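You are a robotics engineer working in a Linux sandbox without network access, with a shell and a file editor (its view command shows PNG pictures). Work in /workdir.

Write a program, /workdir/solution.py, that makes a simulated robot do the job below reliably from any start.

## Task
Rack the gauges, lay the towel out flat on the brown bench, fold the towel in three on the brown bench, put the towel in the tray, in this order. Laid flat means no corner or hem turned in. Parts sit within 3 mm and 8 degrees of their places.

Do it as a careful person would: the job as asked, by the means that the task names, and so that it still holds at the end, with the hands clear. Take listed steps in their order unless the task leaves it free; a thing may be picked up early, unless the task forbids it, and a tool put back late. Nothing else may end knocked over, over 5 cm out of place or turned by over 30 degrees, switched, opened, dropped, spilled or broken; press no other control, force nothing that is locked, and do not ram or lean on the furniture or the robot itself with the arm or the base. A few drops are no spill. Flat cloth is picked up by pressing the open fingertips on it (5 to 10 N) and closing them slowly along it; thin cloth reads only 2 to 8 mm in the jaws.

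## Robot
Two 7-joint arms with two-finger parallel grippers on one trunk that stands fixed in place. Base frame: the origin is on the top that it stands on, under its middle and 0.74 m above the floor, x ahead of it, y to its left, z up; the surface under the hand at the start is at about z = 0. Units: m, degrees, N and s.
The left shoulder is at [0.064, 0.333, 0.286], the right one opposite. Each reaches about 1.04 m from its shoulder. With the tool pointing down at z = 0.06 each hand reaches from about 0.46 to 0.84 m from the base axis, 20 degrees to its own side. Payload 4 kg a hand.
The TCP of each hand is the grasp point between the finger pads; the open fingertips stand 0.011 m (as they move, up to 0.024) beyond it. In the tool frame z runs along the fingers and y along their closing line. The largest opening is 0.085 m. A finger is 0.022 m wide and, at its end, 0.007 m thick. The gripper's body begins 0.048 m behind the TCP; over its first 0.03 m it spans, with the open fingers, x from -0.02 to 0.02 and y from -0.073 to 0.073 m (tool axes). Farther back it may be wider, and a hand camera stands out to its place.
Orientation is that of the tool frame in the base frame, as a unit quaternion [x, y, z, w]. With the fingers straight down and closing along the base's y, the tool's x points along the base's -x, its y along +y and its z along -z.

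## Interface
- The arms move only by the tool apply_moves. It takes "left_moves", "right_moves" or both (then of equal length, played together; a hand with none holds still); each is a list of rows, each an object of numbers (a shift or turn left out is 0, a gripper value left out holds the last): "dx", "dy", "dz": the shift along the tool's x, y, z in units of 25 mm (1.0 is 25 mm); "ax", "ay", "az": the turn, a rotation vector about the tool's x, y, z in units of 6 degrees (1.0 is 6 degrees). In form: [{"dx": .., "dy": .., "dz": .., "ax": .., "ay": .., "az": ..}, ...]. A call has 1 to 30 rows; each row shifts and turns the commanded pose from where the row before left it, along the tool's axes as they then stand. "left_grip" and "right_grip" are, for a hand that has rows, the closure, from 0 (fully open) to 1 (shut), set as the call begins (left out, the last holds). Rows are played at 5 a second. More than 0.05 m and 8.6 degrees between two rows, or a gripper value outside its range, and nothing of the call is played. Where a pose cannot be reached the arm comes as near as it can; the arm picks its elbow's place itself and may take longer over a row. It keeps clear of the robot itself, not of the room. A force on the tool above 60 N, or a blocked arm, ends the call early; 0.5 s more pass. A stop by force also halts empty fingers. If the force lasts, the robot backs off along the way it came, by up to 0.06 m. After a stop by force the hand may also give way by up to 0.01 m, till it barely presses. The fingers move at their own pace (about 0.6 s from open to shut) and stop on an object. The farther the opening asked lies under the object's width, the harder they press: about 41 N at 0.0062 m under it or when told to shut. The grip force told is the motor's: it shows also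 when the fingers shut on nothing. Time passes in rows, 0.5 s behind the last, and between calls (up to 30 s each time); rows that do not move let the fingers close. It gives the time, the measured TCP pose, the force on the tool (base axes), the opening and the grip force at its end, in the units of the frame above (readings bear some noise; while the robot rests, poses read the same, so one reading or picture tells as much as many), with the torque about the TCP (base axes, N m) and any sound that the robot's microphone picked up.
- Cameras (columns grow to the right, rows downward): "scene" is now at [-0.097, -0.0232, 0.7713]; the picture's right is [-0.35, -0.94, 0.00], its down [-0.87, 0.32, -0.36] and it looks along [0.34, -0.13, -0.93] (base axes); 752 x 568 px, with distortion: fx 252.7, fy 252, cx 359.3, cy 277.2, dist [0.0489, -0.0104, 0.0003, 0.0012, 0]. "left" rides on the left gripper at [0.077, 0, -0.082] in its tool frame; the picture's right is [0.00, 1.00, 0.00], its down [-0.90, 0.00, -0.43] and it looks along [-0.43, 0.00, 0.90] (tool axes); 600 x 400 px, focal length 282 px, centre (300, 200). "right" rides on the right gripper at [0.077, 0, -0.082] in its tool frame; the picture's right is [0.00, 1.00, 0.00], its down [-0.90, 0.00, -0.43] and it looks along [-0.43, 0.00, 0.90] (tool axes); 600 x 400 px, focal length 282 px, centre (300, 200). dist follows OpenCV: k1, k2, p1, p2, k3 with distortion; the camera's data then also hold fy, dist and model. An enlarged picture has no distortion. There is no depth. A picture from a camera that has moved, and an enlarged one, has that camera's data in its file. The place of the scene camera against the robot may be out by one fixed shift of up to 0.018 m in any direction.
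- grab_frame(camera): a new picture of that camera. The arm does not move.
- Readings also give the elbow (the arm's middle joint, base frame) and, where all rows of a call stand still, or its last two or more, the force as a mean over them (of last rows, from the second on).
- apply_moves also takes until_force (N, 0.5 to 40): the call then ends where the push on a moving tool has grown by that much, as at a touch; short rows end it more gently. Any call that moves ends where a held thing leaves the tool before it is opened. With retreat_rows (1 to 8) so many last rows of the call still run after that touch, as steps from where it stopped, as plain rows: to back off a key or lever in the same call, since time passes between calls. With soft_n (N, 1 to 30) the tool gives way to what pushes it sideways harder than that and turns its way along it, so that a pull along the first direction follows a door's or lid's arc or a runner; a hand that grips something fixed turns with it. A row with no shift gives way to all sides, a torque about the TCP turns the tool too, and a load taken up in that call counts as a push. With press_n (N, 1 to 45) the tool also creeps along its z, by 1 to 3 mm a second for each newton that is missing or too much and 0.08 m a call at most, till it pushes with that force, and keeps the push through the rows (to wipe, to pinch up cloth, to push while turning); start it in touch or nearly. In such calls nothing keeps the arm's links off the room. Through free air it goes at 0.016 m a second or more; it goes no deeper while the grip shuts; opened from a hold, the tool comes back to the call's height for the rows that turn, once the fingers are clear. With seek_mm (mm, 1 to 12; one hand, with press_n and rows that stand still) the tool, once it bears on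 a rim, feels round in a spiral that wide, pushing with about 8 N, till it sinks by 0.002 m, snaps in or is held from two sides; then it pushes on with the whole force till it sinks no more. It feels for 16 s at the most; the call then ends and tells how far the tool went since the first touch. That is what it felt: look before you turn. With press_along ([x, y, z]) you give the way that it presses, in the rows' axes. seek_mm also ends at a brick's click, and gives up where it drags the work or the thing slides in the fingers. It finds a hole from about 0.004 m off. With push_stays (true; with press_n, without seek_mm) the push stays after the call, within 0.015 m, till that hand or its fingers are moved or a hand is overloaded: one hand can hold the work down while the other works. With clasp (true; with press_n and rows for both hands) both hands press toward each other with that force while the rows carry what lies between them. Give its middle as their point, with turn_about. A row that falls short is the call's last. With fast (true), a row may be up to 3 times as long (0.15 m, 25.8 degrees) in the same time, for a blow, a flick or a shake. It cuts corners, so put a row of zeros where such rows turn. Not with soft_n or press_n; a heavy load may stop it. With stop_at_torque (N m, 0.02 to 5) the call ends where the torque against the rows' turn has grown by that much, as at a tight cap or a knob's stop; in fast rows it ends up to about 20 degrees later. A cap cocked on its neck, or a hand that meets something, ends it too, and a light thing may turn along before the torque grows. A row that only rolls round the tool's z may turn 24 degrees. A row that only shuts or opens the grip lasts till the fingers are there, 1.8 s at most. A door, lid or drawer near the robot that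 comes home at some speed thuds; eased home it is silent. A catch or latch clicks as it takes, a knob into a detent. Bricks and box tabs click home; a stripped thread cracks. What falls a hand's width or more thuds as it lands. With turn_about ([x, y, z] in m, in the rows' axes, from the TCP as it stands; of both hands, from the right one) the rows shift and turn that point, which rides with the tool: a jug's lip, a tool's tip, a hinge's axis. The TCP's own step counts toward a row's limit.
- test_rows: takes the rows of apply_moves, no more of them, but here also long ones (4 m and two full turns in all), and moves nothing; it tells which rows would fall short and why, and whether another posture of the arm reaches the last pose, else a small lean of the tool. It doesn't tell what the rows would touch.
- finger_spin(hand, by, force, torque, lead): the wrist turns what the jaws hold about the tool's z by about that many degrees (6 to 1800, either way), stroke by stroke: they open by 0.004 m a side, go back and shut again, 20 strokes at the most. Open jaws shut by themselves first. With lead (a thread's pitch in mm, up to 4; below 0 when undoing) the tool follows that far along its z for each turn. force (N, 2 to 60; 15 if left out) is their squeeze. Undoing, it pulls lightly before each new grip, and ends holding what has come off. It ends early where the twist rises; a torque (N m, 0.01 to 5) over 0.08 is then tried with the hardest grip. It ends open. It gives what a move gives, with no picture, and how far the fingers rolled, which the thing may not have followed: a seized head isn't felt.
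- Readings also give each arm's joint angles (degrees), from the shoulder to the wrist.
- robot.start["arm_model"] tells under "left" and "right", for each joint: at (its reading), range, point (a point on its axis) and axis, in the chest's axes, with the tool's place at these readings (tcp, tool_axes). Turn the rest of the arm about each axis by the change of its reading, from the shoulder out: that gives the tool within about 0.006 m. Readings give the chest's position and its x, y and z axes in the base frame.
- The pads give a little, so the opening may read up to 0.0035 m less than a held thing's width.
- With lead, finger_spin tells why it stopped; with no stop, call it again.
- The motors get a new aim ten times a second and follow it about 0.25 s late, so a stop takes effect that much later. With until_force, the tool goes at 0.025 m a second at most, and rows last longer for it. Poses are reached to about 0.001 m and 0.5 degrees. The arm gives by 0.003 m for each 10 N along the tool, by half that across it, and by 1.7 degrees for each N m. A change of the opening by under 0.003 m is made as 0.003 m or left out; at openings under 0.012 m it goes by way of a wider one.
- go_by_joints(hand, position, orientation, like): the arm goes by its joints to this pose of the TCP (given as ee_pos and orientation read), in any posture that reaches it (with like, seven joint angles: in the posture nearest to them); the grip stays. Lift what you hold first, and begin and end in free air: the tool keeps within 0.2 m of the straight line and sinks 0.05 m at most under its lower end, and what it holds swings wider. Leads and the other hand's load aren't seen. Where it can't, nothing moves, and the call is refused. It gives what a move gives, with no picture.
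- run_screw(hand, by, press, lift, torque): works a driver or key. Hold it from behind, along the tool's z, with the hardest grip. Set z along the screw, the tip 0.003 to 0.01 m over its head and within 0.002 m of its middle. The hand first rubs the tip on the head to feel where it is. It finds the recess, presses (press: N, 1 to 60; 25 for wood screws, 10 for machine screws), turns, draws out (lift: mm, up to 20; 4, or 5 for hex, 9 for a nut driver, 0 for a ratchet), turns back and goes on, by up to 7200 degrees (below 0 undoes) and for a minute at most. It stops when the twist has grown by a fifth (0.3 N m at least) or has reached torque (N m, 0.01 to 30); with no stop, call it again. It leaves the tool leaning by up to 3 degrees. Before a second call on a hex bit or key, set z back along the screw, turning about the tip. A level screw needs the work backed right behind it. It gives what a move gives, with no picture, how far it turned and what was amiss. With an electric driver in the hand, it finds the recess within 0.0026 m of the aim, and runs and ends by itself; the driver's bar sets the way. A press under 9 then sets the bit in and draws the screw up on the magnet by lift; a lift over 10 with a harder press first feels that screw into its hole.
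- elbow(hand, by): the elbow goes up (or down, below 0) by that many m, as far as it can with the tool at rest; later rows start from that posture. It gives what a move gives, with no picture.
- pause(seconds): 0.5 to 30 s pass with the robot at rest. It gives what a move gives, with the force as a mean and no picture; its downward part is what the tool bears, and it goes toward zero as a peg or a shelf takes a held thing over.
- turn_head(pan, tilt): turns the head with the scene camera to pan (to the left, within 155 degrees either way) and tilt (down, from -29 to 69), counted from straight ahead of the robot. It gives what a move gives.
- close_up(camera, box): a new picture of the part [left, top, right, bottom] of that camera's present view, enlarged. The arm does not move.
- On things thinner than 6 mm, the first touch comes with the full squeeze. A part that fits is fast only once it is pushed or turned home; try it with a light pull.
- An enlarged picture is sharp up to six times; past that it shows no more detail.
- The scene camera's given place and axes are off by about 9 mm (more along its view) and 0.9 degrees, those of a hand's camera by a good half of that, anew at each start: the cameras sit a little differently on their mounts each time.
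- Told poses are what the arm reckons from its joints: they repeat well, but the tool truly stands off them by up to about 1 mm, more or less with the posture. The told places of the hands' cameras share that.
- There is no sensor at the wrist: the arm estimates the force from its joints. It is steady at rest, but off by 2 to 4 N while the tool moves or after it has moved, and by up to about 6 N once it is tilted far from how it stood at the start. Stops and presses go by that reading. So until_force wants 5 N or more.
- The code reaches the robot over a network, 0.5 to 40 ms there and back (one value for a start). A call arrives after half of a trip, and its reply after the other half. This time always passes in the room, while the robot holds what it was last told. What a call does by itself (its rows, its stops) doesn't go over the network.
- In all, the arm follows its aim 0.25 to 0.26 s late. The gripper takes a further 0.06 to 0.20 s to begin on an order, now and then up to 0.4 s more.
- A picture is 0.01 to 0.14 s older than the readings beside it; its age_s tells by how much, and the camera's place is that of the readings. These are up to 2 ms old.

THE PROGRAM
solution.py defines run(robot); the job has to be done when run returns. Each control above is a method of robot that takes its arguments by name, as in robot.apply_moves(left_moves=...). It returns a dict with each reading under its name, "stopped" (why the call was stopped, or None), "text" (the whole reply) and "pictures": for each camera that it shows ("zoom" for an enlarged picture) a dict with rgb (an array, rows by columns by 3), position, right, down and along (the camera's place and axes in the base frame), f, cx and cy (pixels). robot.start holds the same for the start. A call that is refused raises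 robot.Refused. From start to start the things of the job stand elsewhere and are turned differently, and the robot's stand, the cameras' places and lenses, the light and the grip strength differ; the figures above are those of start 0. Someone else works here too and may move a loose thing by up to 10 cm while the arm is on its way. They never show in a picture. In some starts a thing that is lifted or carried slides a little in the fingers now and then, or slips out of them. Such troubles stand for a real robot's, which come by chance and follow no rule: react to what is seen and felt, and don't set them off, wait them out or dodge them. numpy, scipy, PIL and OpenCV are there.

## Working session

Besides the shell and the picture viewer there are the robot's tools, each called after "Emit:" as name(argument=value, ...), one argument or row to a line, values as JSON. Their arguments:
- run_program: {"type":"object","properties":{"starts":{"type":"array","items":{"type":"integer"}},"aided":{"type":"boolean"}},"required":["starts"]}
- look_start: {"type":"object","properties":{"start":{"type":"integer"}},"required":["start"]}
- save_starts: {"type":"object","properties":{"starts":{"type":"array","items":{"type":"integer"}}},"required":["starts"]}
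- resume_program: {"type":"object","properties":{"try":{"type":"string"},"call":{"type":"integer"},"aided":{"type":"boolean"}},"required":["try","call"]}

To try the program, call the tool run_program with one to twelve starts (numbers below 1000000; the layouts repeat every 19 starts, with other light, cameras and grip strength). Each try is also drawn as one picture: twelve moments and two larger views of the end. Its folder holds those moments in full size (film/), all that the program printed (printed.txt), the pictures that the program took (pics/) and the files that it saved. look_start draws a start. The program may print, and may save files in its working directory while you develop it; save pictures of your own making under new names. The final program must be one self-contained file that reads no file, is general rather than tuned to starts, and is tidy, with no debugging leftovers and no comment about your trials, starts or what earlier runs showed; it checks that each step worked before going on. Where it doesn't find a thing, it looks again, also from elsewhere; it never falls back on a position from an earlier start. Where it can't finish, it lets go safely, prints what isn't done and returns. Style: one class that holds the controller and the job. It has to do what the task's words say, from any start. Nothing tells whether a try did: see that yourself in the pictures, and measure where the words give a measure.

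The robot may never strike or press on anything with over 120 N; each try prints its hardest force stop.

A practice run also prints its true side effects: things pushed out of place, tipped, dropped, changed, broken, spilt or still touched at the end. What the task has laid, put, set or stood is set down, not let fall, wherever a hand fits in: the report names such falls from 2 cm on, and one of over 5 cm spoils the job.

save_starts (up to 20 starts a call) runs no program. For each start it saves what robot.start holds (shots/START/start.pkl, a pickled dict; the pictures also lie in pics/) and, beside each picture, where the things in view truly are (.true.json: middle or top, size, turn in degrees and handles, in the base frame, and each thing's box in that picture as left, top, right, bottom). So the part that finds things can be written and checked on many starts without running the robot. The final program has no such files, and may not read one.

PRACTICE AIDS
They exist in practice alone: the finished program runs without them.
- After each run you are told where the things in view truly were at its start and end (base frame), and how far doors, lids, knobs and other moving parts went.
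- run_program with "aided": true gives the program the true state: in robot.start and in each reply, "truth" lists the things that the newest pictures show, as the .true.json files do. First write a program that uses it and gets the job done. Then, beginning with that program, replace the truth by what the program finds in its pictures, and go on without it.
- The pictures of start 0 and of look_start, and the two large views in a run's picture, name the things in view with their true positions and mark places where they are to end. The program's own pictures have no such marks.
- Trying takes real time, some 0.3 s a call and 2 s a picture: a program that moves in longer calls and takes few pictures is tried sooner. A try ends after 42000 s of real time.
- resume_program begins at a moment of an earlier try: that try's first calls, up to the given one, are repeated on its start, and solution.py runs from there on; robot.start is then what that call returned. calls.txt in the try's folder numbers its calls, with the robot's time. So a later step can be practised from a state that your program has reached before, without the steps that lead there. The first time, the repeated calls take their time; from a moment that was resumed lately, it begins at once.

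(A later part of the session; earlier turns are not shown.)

```bash
cd /workdir && cat src/40_find.py
```

```text
    # ------------------------------------------------------------------ finding things

    def mosaic(self, views, colour, z, grid=MAP):
        """The share of the views that show this colour at each cell of a level plane."""
        total = sum(self.top_view(view, np.dstack([self.colour(view, colour), np.float32(view.free)]), z, grid)
                    for view in views)
        return total[..., 0] / (total[..., 1] + 0.05)

    @staticmethod
    def patches(mask, least=1):
        """The connected parts of a mask with so many cells at least, the largest first."""
        _, labels, stats, _ = cv2.connectedComponentsWithStats(np.uint8(mask))
        areas = stats[1:, cv2.CC_STAT_AREA]
        return [labels == index + 1 for index in np.argsort(-areas)[:8] if areas[index] >= least]

    @staticmethod
    def morph(mask, operation, radius):
        disc = cv2.getStructuringElement(cv2.MORPH_ELLIPSE, (2 * radius + 1,) * 2)
        return cv2.morphologyEx(np.uint8(mask), operation, disc) > 0

    def ring(self, centre, radius, first=0.0, last=1.0, count=24):
        """Strokes along a level circle, from one share of a turn to another."""
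        points = centre + self.at(radius * self.unit(2 * np.pi * np.linspace(first, last, count + 1)), 0.0)
        return np.stack([points[:-1], points[1:]], -2)

    def rectangle(self, size, z, inset=0.0, count=16):
        """Strokes along the sides of a level rectangle around the origin, short of its corners by inset."""
        x, y = size / 2
        sides = [[[side * x, inset - y, z], [side * x, y - inset, z]] for side in (-1, 1)]
        sides += [[[inset - x, side * y, z], [x - inset, side * y, z]] for side in (-1, 1)]
        return np.concatenate([self.strokes(side, count) for side in sides])

    def laid(self, strokes, trials):
        """Strokes of a thing that lies level, for trial values of its x, y and angle."""
        points = strokes.reshape(-1, 3) @ np.swapaxes(self.turn(2, trials[:, 2]), -1, -2) + self.at(trials, 0.0)[:, None]
        return points.reshape(-1, *strokes.shape)

    def find_bench(self, view):
        """The bench's outline from a picture that shows it as a whole: all that has the tint of the top before the robot."""
        tint = cv2.GaussianBlur(self.top_view(view, view.log[..., ::2] - view.log[..., 1:2], 0.0), (0, 0), 3)
        seen = self.top_view(view, view.free, 0.0) > 0
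        places = self.cells(seen)
        usual = np.median(tint[seen][(np.linalg.norm(places, axis=1) < 0.5) & (places[:, 0] > 0)], 0)
        alike = self.morph(seen & (np.abs(tint - usual) < [0.06, 0.13]).all(-1), cv2.MORPH_OPEN, 8)
        parts = [part for part in self.patches(alike, 1500) if np.linalg.norm(self.cells(part), axis=1).min() < 0.75]
        bench = parts and self.fit_bench([view], self.box_around(self.cells(np.any(parts, 0))), 0.02)
        return bench if bench and bench.score > 0.21 else None

    def fit_bench(self, views, box, spread):
        """Move each edge of the bench's outline to where the views show the brown top ending."""
        sides = self.rectangle(np.array([2.0, 2.0]), 0.0, count=40)

        def outline(trials):
            low, high = (-box.size / 2 + trials[:, :2])[:, None, None], (box.size / 2 + trials[:, 2:4])[:, None, None]
            local = self.at(low + (high - low) * (sides[..., :2] + 1) / 2, 0.0)
            return local @ np.swapaxes(self.turn(2, box.angle + trials[:, 4:]), -1, -2) + self.at(box.centre, 0.0)

        views = [Record(**{**vars(view), "log": 0.3 * np.dstack([self.colour(view, "brown"), view.log]), "blurred": {}})
                 for view in views]
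        fit, score = self.fit_outline(views, outline, np.zeros(5), [spread] * 4 + [0.015], 0.015)
        return Record(**vars(self.box_around(outline(fit[None]).reshape(-1, 3)[:, :2])), score=score)

    def find_level(self, views, colour, size, z, strokes):
        """The box of a coloured thing of known size and outline, which may be turned end for end."""
        share = self.mosaic(views, colour, z)
        mask = self.morph(self.morph(share > 0.4, cv2.MORPH_OPEN, 1), cv2.MORPH_CLOSE, 4)
        fits = []
        for part in self.patches(mask & self.on_bench(), 0.2 * size.prod() / MAP.cell ** 2)[:3]:
            box = self.box_around(self.cells(part))
            near = self.best_views(views, self.at(self.cells(part)[::50], z))
            spread = [0.004 + np.abs(box.size - size).max() / 3] * 2 + [0.04]
            for angle in (box.angle, box.angle + np.pi):
                fits.append(self.fit_outline(near, lambda trials: self.laid(strokes, trials), [*box.centre, angle],
                                             spread, 0.005))
        if fits:
            fit, score = max(fits, key=lambda fit: fit[1])
            return Record(centre=fit[:2], angle=fit[2], size=size, score=score)

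    def on_bench(self, grid=MAP):
        corners = (self.corners(self.bench) - grid.origin)[:, ::-1] / grid.cell
        return cv2.fillConvexPoly(np.zeros(grid.shape, np.uint8), np.int32(corners), 1) > 0

    def bench_places(self, spacing):
        """Points all over the bench, so many cells apart."""
        return self.cells(self.on_bench() & (np.indices(MAP.shape) % spacing == 0).all(0))

    def free_space(self, points, for_tray=False):
        """How far points lie from the bench's edge and from the rack, the tray and the robot's feet.

        The tray itself may jut out a little over an edge without a wall."""
        gaps = [self.outside(box, points) for box in (self.rack, None if for_tray else self.tray) if box]
        gaps += [0.06 * for_tray - self.outside(self.bench, points), 0.01 - self.outside(self.room, points)]
        return np.min(gaps + [np.linalg.norm(points[..., :2] - foot[:2], axis=-1) - foot[3] for foot in self.feet()], 0)

    def rack_outline(self):
        holes = [self.ring([HOLES[name], HOLE_LINE, RACK_HEIGHT], size / 2 + HOLE_RIM) for name, size in GAUGES.items()]
        return np.concatenate([self.rectangle(RACK_SIZE, RACK_HEIGHT), *holes])

    def tray_outline(self):
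        return self.rectangle(TRAY_SIZE, TRAY_HEIGHT, 0.015, 24)

    def sample(self, view, image, points):
        pixels = np.float32(self.pixels(view, points))
        return cv2.remap(image, np.atleast_3d(pixels).reshape(len(pixels), -1, 2), None, cv2.INTER_LINEAR).reshape(pixels.shape[:-1])

    def best_views(self, views, points, count=3):
        """Up to count of the views that show the most of these points."""
        shares = np.array([self.sample(view, view.free, points).mean() for view in views])
        return [views[index] for index in np.argsort(-shares)[:count] if shares[index] >= 0.5 * shares.max()]

    @staticmethod
    def ends(gauge):
        return gauge.base + np.array([[0], [GAUGE_HEIGHT]]) * gauge.axis

    def gauge_outline(self, name, base, axis, view, held=False):
        """Strokes along the edges that a view shows of gauges with their plugs' ends at base."""
        across = np.cross(axis, view.position - base)
        across /= np.linalg.norm(across, axis=-1, keepdims=True)
        frame = np.stack(np.broadcast_arrays(across, np.cross(across, axis), axis), -2)
        radius, hidden = GAUGES[name] / 2, 0.02 if held else -0.12
        local = [self.ring(GAUGE_HEIGHT * UP, HANDLE_RADIUS - 0.0009, 0, 0.5, 8),
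                 self.ring((GAUGE_HEIGHT - 0.0008) * UP, HANDLE_RADIUS, 0.5, 1, 12),
                 self.ring(PLUG_HEIGHT * UP, radius - 0.0003, hidden, 0.5 - hidden, 20),
                 self.ring(0.0005 * UP, radius - 0.0003, 0, 0.5, 10)]
        sides = [(radius, 0.001, PLUG_HEIGHT, 3)] + [(HANDLE_RADIUS, PLUG_HEIGHT + 0.003, GAUGE_HEIGHT, 8)] * (not held)
        local += [self.strokes([[side * x, 0, low], [side * x, 0, high]], count)
                  for x, low, high, count in sides for side in (-1, 1)]
        local = np.concatenate(local)
        return (base[:, None] + local.reshape(-1, 3) @ frame).reshape(-1, *local.shape)

    def colour_match(self, views, name, base, axis):
        """How well the views show the colours of this gauge's handle and of its steel plug, for trial poses."""
        handle = base[:, None] + np.linspace(0.032, GAUGE_HEIGHT, 6)[:, None] * axis[..., None, :]
        match, steel, seen = np.zeros((3, len(base)))
        for view in views:
            across = np.cross(axis, view.position - base)
            across *= (0.35 * GAUGES[name] / np.linalg.norm(across, axis=-1, keepdims=True))
            plug = ((base + (0.01 + 0.01 * axis[..., 2:]) * axis)[:, None]
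                    + np.array([[-1], [1]]) * (across * np.maximum(axis[..., 2:], 0.3))[:, None])
            match += self.sample(view, self.colour(view, name), handle).mean(1)
            steel += self.sample(view, self.colour(view, "steel"), plug).mean(1)
            seen += self.sample(view, view.free, handle).mean(1)
        doubt = 0.0 if name in ("red", "green") else 0.4
        return np.minimum(1, 1.8 * match / (seen + 0.2)) * (1 - doubt + doubt * np.minimum(1, 2.5 * steel / (seen + 0.2)))

    def gauge_score(self, views, name, base, axis, reach):
        """The colours' match in all views, times the edges' strength in the view that shows them best."""
        edges = [self.edge_score(view, self.gauge_outline(name, base, axis, view), reach) for view in views]
        return np.max(edges, 0) * self.colour_match(views, name, base, axis)

    def fit_gauge(self, views, name, guess, spread):
        """Refine a gauge's pose: the place of one that stands; also the height and the axis of one that doesn't."""
        def posed(trials):
            if guess.axis[2] == 1:
                return self.at(trials, guess.base[2]), UP
            axis = self.at(np.cos(trials[:, 4:]) * self.unit(trials[:, 3]), np.sin(trials[:, 4]))
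            return trials[:, :3] - 0.035 * axis, axis

        def score(trials, reach):
            base, axis = posed(trials)
            match = self.gauge_score(views, name, base, axis, reach)
            if guess.axis[2] == 1 or self.outside(self.rack, self.ends(guess)).min() < 0.005 or self.in_heap(guess):
                return match
            handle_end = base[:, 2] + GAUGE_HEIGHT * axis[:, 2]
            return match - 15 * (np.abs(base[:, 2] + PLUG_HEIGHT * axis[:, 2] - GAUGES[name] / 2)
                                 + np.maximum(0, HANDLE_RADIUS - handle_end) + np.maximum(0, handle_end - base[:, 2]))

        start, spreads = guess.base[:2], [spread] * 2
        if guess.axis[2] < 1:
            start = [*(guess.base + 0.035 * guess.axis), self.bearing(guess.axis), np.arcsin(guess.axis[2])]
            spreads = [spread] * 3 + [0.12, 0.12]
        views = self.best_views(views, guess.base + np.array([[0.01], [0.035], [GAUGE_HEIGHT]]) * guess.axis, 4)
        fit, quality = self.search(score, start, spreads, 0.6 * spread, 40 * len(spreads))
        base, axis = posed(fit[None])
        return Record(base=base[0], axis=axis.reshape(3), score=quality)

    def missed(self, name, places):
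        """How often this gauge has been tried for in vain at these places."""
        tried = np.array([place for other, place in self.misses if other == name]).reshape(-1, 2)
        return (np.linalg.norm(places[..., None, :2] - tried, axis=-1) < 0.025).sum(-1)

    def likely_cells(self, views, name, heights, grid, count):
        """The places where the views agree best on a small patch of a gauge's colour at these heights."""
        share = np.mean([self.mosaic(views, name, z, grid) for z in heights], 0)
        votes = (cv2.GaussianBlur(share, (0, 0), 1.2) - cv2.GaussianBlur(share, (0, 0), 7)) * self.on_bench(grid)
        places = self.cells(votes > 0.03, grid)[np.argsort(-votes[votes > 0.03])]
        for other in self.racked() - {name}:
            places = places[np.linalg.norm(places - self.hole(other)[:2], axis=1) > 0.02]
        places = places[(np.linalg.norm(places, axis=1) > 0.09) & (self.missed(name, places) < 3)]
        if self.tray and name == "blue":
            places = places[np.abs(self.outside(self.tray, places)) > 0.012]
        return places[:count]

    def best_guesses(self, views, name, base, axis):
        """Fits from the two best of many trial poses that lie apart."""
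        scores = self.gauge_score(views, name, base, axis, 0.002) if len(base) else np.zeros(0)
        for _ in range(2):
            if scores.max(initial=0) > 0.05:
                best = scores.argmax()
                yield self.fit_gauge(views, name, Record(base=base[best], axis=axis[best]), 0.003)
                scores[np.linalg.norm(base - base[best], axis=1) < 0.02] = 0

    def find_gauge(self, views, name, grid=MAP):
        """A gauge that stands or lies, as a record with the end of its plug (base) and its axis, or None."""
        places = self.likely_cells(views, name, (0.042, 0.057), grid, 3000)
        in_hole = np.linalg.norm(places - self.hole(name)[:2], axis=1) < 0.01
        base = self.at(places, np.where(in_hole, HOLE_FLOOR, RACK_HEIGHT * (self.outside(self.rack, places) < 0)))
        found = list(self.best_guesses(views, name, base, np.broadcast_to(UP, base.shape)))
        if max([0] + [gauge.score for gauge in found]) < 0.35:
            radius = GAUGES[name] / 2
            for level, pitch in product((0.0, RACK_HEIGHT - 0.005), (0.0, np.arctan2(HANDLE_RADIUS - radius, 0.04))):
                height = level + radius * np.cos(pitch) + 0.022 * np.sin(pitch)
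                middle = self.at(self.likely_cells(views, name, (height,), grid, 400)[::2], height)
                axis = np.tile(self.at(np.cos(pitch) * self.unit(HEADINGS[::2]), np.sin(pitch)), (len(middle), 1))
                base = np.repeat(middle, len(HEADINGS[::2]), 0) - 0.042 * axis
                found += self.best_guesses(views, name, base, axis)
        best = max(found, key=lambda gauge: gauge.score + 0.1 * gauge.axis[2], default=None)
        return best if best and best.score > 0.14 else None

    def sees_floor(self, views, edge, outward):
        """Whether two views agree on how the floor's pattern changes along an edge of the bench, beyond it."""
        grid, masks, patterns = self.grid_around(edge + 0.6 * outward, 1.2, 0.008), [], []
        floor = self.at(self.cells(np.ones(grid.shape), grid), FLOOR).reshape(*grid.shape, 3)
        for view in views:
            passing = floor + (view.position - floor) * FLOOR / (FLOOR - view.position[2])
            beyond = ((passing[..., :2] - edge) @ outward > 0.02) & (self.top_view(view, view.free, FLOOR, grid) > 0)
            grey = self.top_view(view, view.log.mean(-1), FLOOR, grid)
            slopes = np.gradient(cv2.GaussianBlur(grey, (0, 0), 2) - cv2.GaussianBlur(grey, (0, 0), 6))
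            masks.append(self.morph(beyond, cv2.MORPH_ERODE, 8))
            patterns.append(np.tanh(300 * (slopes[0] * outward[1] - slopes[1] * outward[0])))
        both = masks[0] & masks[1]
        likeness = both.sum() > 3000 and max(np.corrcoef(patterns[0][both], np.roll(patterns[1], shift, (0, 1))[both])[0, 1]
                                             for shift in product(range(-6, 7), repeat=2))
        self.note("floor", outward, both.sum(), likeness)
        return likeness > 0.42

    def set_bench(self, bench):
        """Take this outline for the bench. A wall may stand at each edge, unless there is known to be free air beyond it."""
        self.bench, axes = bench, self.turn(2, bench.angle)[:2, :2]
        reach = np.tile(bench.size / 2, (2, 1))
        for side, axis in product((0, 1), (0, 1)):
            outward = (2 * side - 1) * axes[:, axis]
            middle = bench.centre + reach[side, axis] * outward
            reach[side, axis] += max(0.2 if ((np.array(self.free_air) - middle) @ outward).max() > 0.06 else -0.01,
                                     ((self.feet()[:, :2] - middle) @ outward).max() + 0.08)
        self.room = Record(centre=bench.centre + axes @ (reach[1] - reach[0]) / 2, angle=bench.angle, size=reach.sum(0))
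        for hand in HANDS:
            swings = np.sign(self.shoulder[hand][1]) * np.array([35, 24, 12]) * DEG
            self.rest_swing[hand] = next((swing for swing in swings
                                          if self.overhang(hand, *self.rest_pose(hand, swing)) < -0.05), 0.0)

    def look_round(self, hand, swing, height):
        """A picture of the bench from above, with the arm swung to this angle or as far as there is room."""
        for share in (1, 0.7, 0.45):
            goal = self.viewpoint(hand, self.shoulder[hand][:2] + 0.32 * self.unit(share * swing * DEG), height)
            fits = swing == 0 or self.overhang(hand, *goal) < -0.02
            if fits and self.clearance(hand, *goal, OPENING) > 0.01 and self.travel({hand: goal}, OPENING):
                return [self.picture(hand)]
        return []

    def get_ready(self):
        """Bring the hands round, check their cameras and find the bench."""
        for hand in HANDS * 2:
            if hand not in self.mount and self.jump(hand, self.rest_pose(hand)):
                self.calibrate(hand)
        self.require(len(self.mount) == 2, "a hand can't be brought over the bench")
        views, bench = [], None
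        for heading, tilt, ahead in ((0, 0, 0.0), (100, 0, 0.0), (0, 35, 0.07)):
            for hand in HANDS:
                rotation = self.attitude(np.sign(self.shoulder[hand][1]) * heading * DEG, tilt * DEG)
                self.jump(hand, (self.rest_pose(hand)[0] + [ahead, 0, 0], rotation))
                views.append(self.picture(hand))
        for pan in (0, -40, 40):
            if not bench:
                self.call("turn_head", pan=pan, tilt=69)
                bench = self.find_bench(self.picture("scene"))
        self.require(bench, "the bench isn't in sight")
        bench = self.fit_bench(views, bench, 0.025)
        outward = self.unit(self.wrap(4 * bench.angle) / 4)
        edge = outward * (self.corners(bench) @ outward).max()
        if self.sees_floor(views[-2:], edge, outward):
            self.free_air.append(edge + 0.2 * outward)
        self.set_bench(bench)

    def survey(self):
        """Find the rack, the tray and the loose gauges, looking from more places while something is missing."""
        views = []
        for swings, height in (((50, -50, 0), 0.42), ((75, 25, -25, -75), 0.36)):
            for hand in HANDS:
                self.rest([OTHER[hand]])
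                views += [view for swing in swings for view in self.look_round(hand, swing, height)]
            self.require(views, "the arms can't get to where they see the bench")
            self.set_bench(self.fit_bench(views, self.bench, 0.02))
            self.rack = self.rack or self.find_level(views, "wood", RACK_SIZE, RACK_HEIGHT, self.rack_outline())
            self.tray = self.find_level(views, "blue", TRAY_SIZE, TRAY_HEIGHT, self.tray_outline()) or self.tray
            yellow = self.morph(self.mosaic(views, "yellow", 0.035) > 0.5, cv2.MORPH_OPEN, 2)
            self.heap = self.cells(yellow & (np.indices(MAP.shape) % 5 == 0).all(0))
            if not self.rack:
                continue
            found = {name: self.find_gauge(views, name) for name in GAUGES if name not in self.racked()}
            self.gauges = {name: gauge for name, gauge in {**self.gauges, **found}.items() if gauge}
            if self.tray and all(gauge and gauge.score > 0.3 for gauge in found.values()):
                break
        self.require(self.rack, "the rack isn't in sight")
```

```bash
cd /workdir && cat src/50_gauges.py
```

```text
    # ------------------------------------------------------------------ racking the gauges

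    def hole(self, name):
        """Where the end of a racked gauge's plug belongs."""
        return self.at(self.rack.centre, HOLE_FLOOR) + self.turn(2, self.rack.angle) @ [HOLES[name], HOLE_LINE, 0]

    def racked(self):
        return {name for name, gauge in self.gauges.items()
                if name not in self.askew and gauge.axis[2] == 1 and np.linalg.norm(gauge.base - self.hole(name)) < 0.009}

    def obstacles(self, without=None):
        """Balls that cover the rack, the tray's rim and the gauges, without the tray or the gauge of that name."""
        balls = [[*(gauge.base + along * gauge.axis), radius] for name, gauge in self.gauges.items() if name != without
                 for along, radius in ((0.006, GAUGES[name] / 2), (0.025, 0.008), (0.039, 0.008), (0.053, 0.008))]
        for box, z, radius, count in ((self.rack, -0.003, 0.02, 12), (self.tray, TRAY_HEIGHT - 0.007, 0.007, 24)):
            if box and without is not box:
                rim = self.laid(self.rectangle(box.size - 1.4 * radius, z, count=count), np.array([[*box.centre, box.angle]]))
                balls += [[*point, radius] for point in rim[0, :, 0]]
        return np.array(balls)

    def in_heap(self, gauge):
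        return bool((np.linalg.norm(self.heap - gauge.base[:2], axis=1) < 0.022).any())

    def grips(self, gauge):
        """Poses in which the fingers can shut on a gauge's handle, one row of headings for each tilt."""
        if gauge.axis[2] > 0.8:
            headings, tilts = np.meshgrid(HEADINGS, np.array([0, 12, -12, 24, -24, 34, -34, 44, -42]) * DEG)
            return np.broadcast_to(gauge.base + (0.06 if self.in_heap(gauge) else 0.05) * gauge.axis,
                                   tilts.shape + (3,)), self.attitude(headings, tilts)
        tilts = np.tile(np.array([0, 15, 30, 40, 50, 60, -15, -30, -40])[:, None], 2) * DEG
        rotations = self.attitude(self.bearing(gauge.axis) + np.array([0, np.pi]), tilts)
        corner = TIP * rotations[..., 2] - 0.011 * np.sign(tilts)[..., None] * rotations[..., 0]
        middle = gauge.base + 0.04 * gauge.axis
        floor = RACK_HEIGHT * (self.outside(self.rack, middle) < 0.015)
        positions = self.at(middle, max(floor + 0.0015, middle[2] - 0.012)) - corner
        return positions.reshape(-1, 1, 3), rotations.reshape(-1, 1, 3, 3)

    def end_grips(self, gauge):
        """Poses in which the fingers can shut on the two ends of a lying gauge."""
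        turns, tilts, asides = np.array(list(product((-90, 90), (0, -20, 20, -35, 35), (0, -0.006, 0.006)))).T
        heading, middle = self.bearing(gauge.axis), self.ends(gauge).mean(0)
        rotations = self.attitude(heading + turns * DEG, tilts * DEG)
        level = RACK_HEIGHT * (self.outside(self.rack, middle) < 0) + 0.011 * np.abs(np.sin(tilts * DEG))
        return self.at(middle[:2] + np.outer(asides, self.unit(heading + np.pi / 2)), level) - TIP * rotations[..., 2], rotations

    def hover(self, position):
        return self.at(position, np.maximum(position[..., 2] + 0.05, TRAVEL_HEIGHT))

    def grip_cost(self, hand, name, positions, rotations, opening):
        obstacles, other = self.obstacles(name), self.rest_pose(OTHER[hand])
        return (self.strain(hand, positions, rotations, opening, obstacles, other)
                + 0.5 * self.strain(hand, self.hover(positions), rotations, opening, obstacles, other))

    def accessible(self, hand, pose):
        """Whether a hand can get from its rest to above a pose."""
        return self.route(hand, self.rest_pose(hand), (self.hover(pose[0]), pose[1]), self.rest_pose(OTHER[hand]))[1] < 0.006

    def plan_placing(self, hand, name, pose, gauge, goal, limit=50):
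        """The cost and the best pose for putting a gauge, which the hand holds as it does at pose, on a goal.

        A gauge that isn't to stand is laid with its handle toward the shoulder, from where it is easy to take."""
        base, axis = (gauge.base - pose[0]) @ pose[1], gauge.axis @ pose[1]
        headings, tilt = HEADINGS, np.arctan2(axis[0], -axis[2])
        if not goal.standing:
            headings = self.bearing(goal.place - self.shoulder[hand]) + np.pi * (tilt > 0) + np.linspace(-0.4, 0.4, 5)
            tilt -= np.copysign(np.pi / 2, tilt)
        rotations = self.attitude(headings, tilt)
        positions = goal.place + (not goal.standing) * GAUGES[name] / 2 * UP - rotations @ base
        way = np.abs(self.posture(hand, positions, rotations) - self.posture(hand, *pose)).max(-1)
        cost = self.grip_cost(hand, name, positions, rotations, 0.032) + 0.25 * way + 1.5 * abs(tilt)
        for index in np.argsort(cost)[:6]:
            if cost[index] < limit and abs(tilt) < 65 * DEG:
                start, end = (self.hover(pose[0]), pose[1]), (self.hover(positions[index]), rotations[index])
                stops, lack = self.route(hand, start, end, self.rest_pose(OTHER[hand]))
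                if lack < 0.008:
                    return cost[index] + 100 * lack + len(stops) - 1, (positions[index], rotations[index])
        return np.inf, None

    def plan_carry(self, name, gauge, goal):
        """The hand and its best pose for taking a gauge that is to go to a goal, or None."""
        options, (positions, rotations) = [], self.grips(gauge)
        for hand in HANDS:
            cost = self.grip_cost(hand, name, positions, rotations, 0.038)
            cost += 0.15 * np.abs(self.posture(hand, positions, rotations) - self.posture(hand, *self.aim[hand])).max(-1)
            cost += min(self.tries[name], 3) * self.random.random(cost.shape)
            for side in (rotations[..., 0], rotations[..., 1], -rotations[..., 1]):
                beside = positions + 0.022 * side
                cost += 0.15 * (np.linalg.norm(beside[..., None, :2] - self.heap, axis=-1) < 0.016).sum(-1)
            options += [(cost[row, column], hand, (positions[row, column], rotations[row, column]))
                        for row, column in enumerate(cost.argmin(1))]
        best, limit = None, 50
        for cost, hand, pose in sorted(options, key=lambda option: option[0]):
            total = cost + self.plan_placing(hand, name, pose, gauge, goal, limit - cost)[0] if cost < limit else np.inf
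            if total < limit and self.accessible(hand, pose):
                best, limit = (hand, pose), total
        return best

    def room_at(self, name, places):
        """How much room a gauge would have at these places on the bench."""
        things = np.concatenate([self.obstacles(name), self.fixed_balls(), np.c_[self.heap, 0 * self.heap]])
        return np.minimum(self.gap(np.c_[places, np.zeros(len(places))][:, None], things), self.free_space(places))

    def goals(self, name, lying):
        """Where a gauge may go, the best first: its hole, or in passing a roomy spot from where that can be reached."""
        home = Record(place=self.hole(name), standing=True, final=True)
        yield home
        places = self.at(self.bench_places(20), 0.0)
        reach = np.abs([np.linalg.norm(places[:, :2] - self.shoulder[hand][:2], axis=1) - 0.47 for hand in HANDS])
        places = places[np.argsort(reach.min(0) + 0.5 * reach.max(0) - 8 * np.minimum(self.room_at(name, places), 0.08))[:10]]
        for place in places:
            if self.plan_carry(name, Record(base=place, axis=UP), home):
                yield Record(place=place, standing=True, final=False)
        for place in places if lying else []:
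            yield Record(place=place, standing=False, final=False)

    def approach_gauge(self, name, hand, pose, opening):
        """Go above a pose and look for the gauge there, first as a whole and then closely.

        Tells whether it is still loose and where it was taken to be."""
        expected = self.gauges.pop(name)
        gauge = (self.reach({hand: (self.hover(pose[0]), pose[1])}, opening)
                 and self.find_gauge([self.picture(hand)], name, self.grid_around(expected.base, 0.14)))
        if gauge:
            gauge = self.fit_gauge([self.close_look(hand, self.ends(gauge)[:, None] + 0.025 * self.shell())], name, gauge, 0.002)
        self.note("seen", gauge)
        if not gauge or gauge.score < 0.3:
            self.misses.append((name, expected.base[:2]))
        if not gauge or gauge.score < 0.14:
            return False
        self.gauges[name] = gauge
        return name not in self.racked() and np.linalg.norm(gauge.base - expected.base) < 0.015 and gauge.axis @ expected.axis > 0.97

    def shut_at(self, hand, pose, opening=None):
        """Go down to a pose and shut the fingers, unless something is in the way."""
        self.follow({hand: [(pose[0] + 0.05 * UP, pose[1])]}, opening=opening)
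        self.follow({hand: [pose]}, until_force=8)
        if self.pose(hand)[0][2] < pose[0][2] + 0.006:
            self.hold([hand], opening=0.0)
        self.note("gripped", self.width(hand), self.pose(hand)[0] - pose[0], self.force(hand), self.state[hand + "_grasp_force"])

    def free_gauge(self, name):
        """Take a lying gauge that is hemmed in by its two ends, and lay it down nearby where there is more room."""
        (positions, rotations), middle = self.end_grips(self.gauges[name]), self.ends(self.gauges[name]).mean(0)
        ways, options = self.at(np.concatenate([reach * self.unit(HEADINGS) for reach in (0.08, 0.13)]), 0.0), []
        cramped = 100 * np.maximum(0, 0.07 - self.room_at(name, self.at(middle + ways, 0.0)))
        for hand in HANDS:
            cost = self.grip_cost(hand, name, positions, rotations, 0.068) + self.random.random(len(positions))
            best = cost.argmin()
            onward = cramped + self.grip_cost(hand, name, positions[best] + ways, np.tile(rotations[best], (len(ways), 1, 1)), 0.068)
            options.append((cost[best] + onward.min(), hand, best, ways[onward.argmin()]))
        cost, hand, best, way = min(options, key=lambda option: option[0])
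        self.note("free", name, round(cost, 1), hand, best, way)
        if cost > 50:
            del self.gauges[name]
        elif self.approach_gauge(name, hand, (positions[best], rotations[best]), 0.076):
            gauge, rotation = self.gauges[name], rotations[best]
            position = self.end_grips(gauge)[0][best]
            self.shut_at(hand, (position, rotation))
            if abs(self.width(hand) - GAUGE_HEIGHT) < 0.006:
                self.rise([hand], step=0.015)
                self.follow({hand: [(self.hover(position + way), rotation), (position + way + 0.02 * UP, rotation)]}, step=0.025)
                self.shift([hand], -0.045 * UP, until_force=8)
                gauge.base = gauge.base + self.aim[hand][0] - position
            self.hold([hand], 2, opening=0.076)
            self.rise([hand])

    def holds_gauge(self, hand):
        return abs(self.width(hand) - 2 * HANDLE_RADIUS) < 0.004

    def take_gauge(self, name, hand, pose):
        """Look at a gauge once more, grip it and lift it. Tells whether the hand now holds it."""
        self.note("take", name, hand, self.posture(hand, *pose) / DEG, np.arcsin(pose[1][2, 0]) / DEG)
        if not self.approach_gauge(name, hand, pose, 0.038):
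            return False
        gauge = self.gauges[name]
        self.tries[name] += 1
        positions, rotations = (array.reshape(-1, *array.shape[2:]) for array in self.grips(gauge))
        best = (rotations * pose[1]).sum((1, 2)).argmax()
        rotation, narrow = rotations[best], self.in_heap(gauge) and gauge.axis[2] == 1
        self.shut_at(hand, (positions[best], rotation), 0.021 if narrow else None)
        if self.holds_gauge(hand):
            self.held = (gauge.base - self.aim[hand][0]) @ rotation, gauge.axis @ rotation
            with_cloth = narrow and self.width(hand) > 2 * HANDLE_RADIUS + 0.001
            self.slip_out(hand, name)
            if with_cloth:
                self.follow({hand: [(self.aim[hand][0] - 0.008 * UP, rotation)]}, until_force=6)
                self.gauges[name] = Record(base=self.at(self.in_hand(hand).base, 0.0), axis=UP)
            else:
                self.rise([hand], step=0.015)
                if self.holds_gauge(hand):
                    return True
        self.hold([hand], opening=0.038)
        self.rise([hand])
        return False

    def slip_out(self, hand, name):
        """Draw a gauge sideways from under the towel, so that it doesn't lift a fold."""
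        gauge = self.gauges[name]
        if self.in_heap(gauge):
            ways = 0.035 * self.at(self.unit(HEADINGS), 0.0) + 0.004 * UP
            covered = (np.linalg.norm((gauge.base + ways)[:, None, :2] - self.heap, axis=-1) < 0.03).sum(1)
            plugs = np.c_[gauge.base + ways, np.full(len(ways), GAUGES[name] / 2)][:, None]
            cost = (0.2 * covered + 50 * (self.gap(plugs, self.obstacles(name)) < 0.005)
                    + self.grip_cost(hand, name, self.aim[hand][0] + ways, np.tile(self.aim[hand][1], (len(ways), 1, 1)), 0.02))
            if cost.min() < 50:
                self.shift([hand], ways[cost.argmin()], step=0.01)

    def in_hand(self, hand):
        position, rotation = self.aim[hand]
        return Record(base=position + rotation @ self.held[0], axis=rotation @ self.held[1])

    def measure_held(self, hand, name, view):
        """Find the gauge between the fingers, where it may have slid or swung. Tells by what angle it has."""
        position, rotation = self.pose(hand)
        start = np.r_[self.held[0] + 0.04 * self.held[1], np.arctan2(self.held[1][0], -self.held[1][2])]

        def held(trials):
            axis = np.stack([np.sin(trials[:, 3]), 0 * trials[:, 3], -np.cos(trials[:, 3])], -1)
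            return trials[:, :3] - 0.04 * axis, axis

        def score(trials, reach):
            base, axis = held(trials)
            outline = self.gauge_outline(name, position + base @ rotation.T, axis @ rotation.T, view, True)
            return self.edge_score(view, outline, reach, False)

        fit, quality = self.search(score, start, [0.002, 0.0007, 0.003, 0.06], 0.0015, 200)
        base, axis = held(np.array([start, fit]))
        rays = base[:, None] + np.array([[0], [GAUGE_HEIGHT]]) * axis[:, None] - CAMERA_PLACE
        shifts = np.diff(np.arctan2(rays[..., 0], rays[..., 2]), axis=0) * np.linalg.norm(rays[0], axis=-1)
        self.note("held", base[1] - base[0], shifts, round(fit[3] - start[3], 3), round(quality, 2), 1)
        if quality < 0.48 or np.abs(shifts).max() < 0.0025:
            return 0.0
        self.held = base[1] * [1, 0, 1], axis[1]
        return abs(fit[3] - start[3])

    def look_past_gauge(self, hand, goal):
        gauge = self.in_hand(hand)
        points = np.array([goal + 0.015 * UP, gauge.base, gauge.base + 0.04 * gauge.axis])
        return self.close_look(hand, points[:, None] + 0.035 * self.shell(), 1.0)

    def sight_hole(self, name, view):
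        """Correct the rack's place by a picture from right over a gauge's hole."""
        outline = self.rack_outline() - [HOLES[name], HOLE_LINE, 0]
        fit, score = self.fit_outline([view], lambda trials: self.laid(outline, trials),
                                      [*self.hole(name)[:2], self.rack.angle], [0.003, 0.003, 0.01], 0.002)
        self.note("hole", fit[:2] - self.hole(name)[:2], round(score, 2))
        self.rack.centre = self.rack.centre + fit[:2] - self.hole(name)[:2]

    def put_gauge(self, hand, name, goal):
        """Put the held gauge down on a goal and let go. Tells whether it was let go."""
        _, pose = self.plan_placing(hand, name, self.aim[hand], self.in_hand(hand), goal)
        if not (pose and self.travel({hand: (self.hover(pose[0]), pose[1])}) and self.holds_gauge(hand)):
            return False
        view, rotation = self.look_past_gauge(hand, goal.place), pose[1]
        if self.measure_held(hand, name, view) > 3.5 * DEG:
            return False
        if goal.final:
            self.sight_hole(name, view)
        base = self.hole(name) if goal.final else goal.place + (not goal.standing) * GAUGES[name] / 2 * UP
        position = base - rotation @ self.held[0]
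        if self.follow({hand: [(position + 0.07 * UP, rotation), (position + 0.03 * UP, rotation)]}):
            self.follow({hand: [(position - 0.016 * UP, rotation)]}, until_force=10)
        self.note("down", self.pose(hand)[0] - position, self.force(hand), self.state["stopped"])
        if goal.final and self.holds_gauge(hand) and self.in_hand(hand).base[2] > base[2] + 0.006:
            self.hold([hand], 2, press_n=9, seek_mm=5, press_along=(-UP @ rotation).tolist())
            self.note("seek", self.pose(hand)[0] - position, self.force(hand), self.state["stopped"])
        down = self.holds_gauge(hand) and self.in_hand(hand).base[2] < base[2] + (0.006 if goal.final else 0.028)
        if down:
            self.gauges[name] = Record(base=base, axis=UP if goal.standing else self.in_hand(hand).axis)
            self.hold([hand], opening=0.032)
        self.rise([hand], step=0.025)
        return down

    def check_seated(self, hand, name):
        """Look closely at a gauge that was let go in its hole. Unless it stands squarely there, it is to be taken again."""
        hole = self.hole(name)
        view = self.close_look(hand, hole + 0.03 * UP + 0.04 * self.shell())

        def score(trials, reach):
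            return self.edge_score(view, self.gauge_outline(name, self.at(trials, HOLE_FLOOR), UP, view), reach, False)

        fit, quality = self.search(score, hole[:2], [0.002, 0.002], 0.0015, 80)
        self.note("seated?", name, fit - hole[:2], round(quality, 2))
        if (quality < 0.27 or np.linalg.norm(fit - hole[:2]) > 0.004) and self.tries[name] < 6:
            self.askew.add(name)

    def rack_gauge(self, name):
        """One attempt at taking a gauge to its hole, or to a spot from where that can be done."""
        gauge = self.gauges[name]
        lying = gauge.axis[2] < 0.8
        plans = ((self.plan_carry(name, gauge, goal), goal) for goal in self.goals(name, lying))
        plan, planned = next((pair for pair in plans if pair[0]), (None, None))
        self.note("plan", name, planned)
        if not plan:
            self.misses.append((name, gauge.base[:2]))
            if lying:
                self.free_gauge(name)
            else:
                del self.gauges[name]
        taken = plan and self.take_gauge(name, *plan)
        self.askew.discard(name)
        if not taken:
            return
        hand = plan[0]
        for goal in chain([planned] * 2, self.goals(name, lying)):
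            if self.put_gauge(hand, name, goal):
                if goal.final:
                    self.check_seated(hand, name)
                return
            if not self.holds_gauge(hand):
                self.gauges = {other: self.gauges[other] for other in self.racked() - {name}}
                return
        self.require(False, f"the {name} gauge can't be put down anywhere")

    def rack_gauges(self):
        """Rack the gauges: first those whose holes are hemmed in by the robot, last those that the towel touches."""
        def rank(name):
            nearest = np.linalg.norm(self.fixed_balls()[:, :3] - self.hole(name), axis=1).min()
            return self.missed(name, self.gauges[name].base), self.in_heap(self.gauges[name]), nearest

        idle_surveys = 0
        for _ in range(45):
            if loose := set(self.gauges) - self.racked():
                self.rack_gauge(min(sorted(loose), key=rank))
            elif len(self.racked()) == len(GAUGES) or idle_surveys == 3:
                break
            else:
                self.survey()
                idle_surveys += set(self.gauges) == self.racked()
        self.require(len(self.racked()) == len(GAUGES), "not racked: " + ", ".join(sorted(set(GAUGES) - self.racked())))
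        self.note("gauges done")

    @staticmethod
    def require(condition, reason):
        if not condition:
            raise RuntimeError(reason)

    def note(self, *words):
        pass
```

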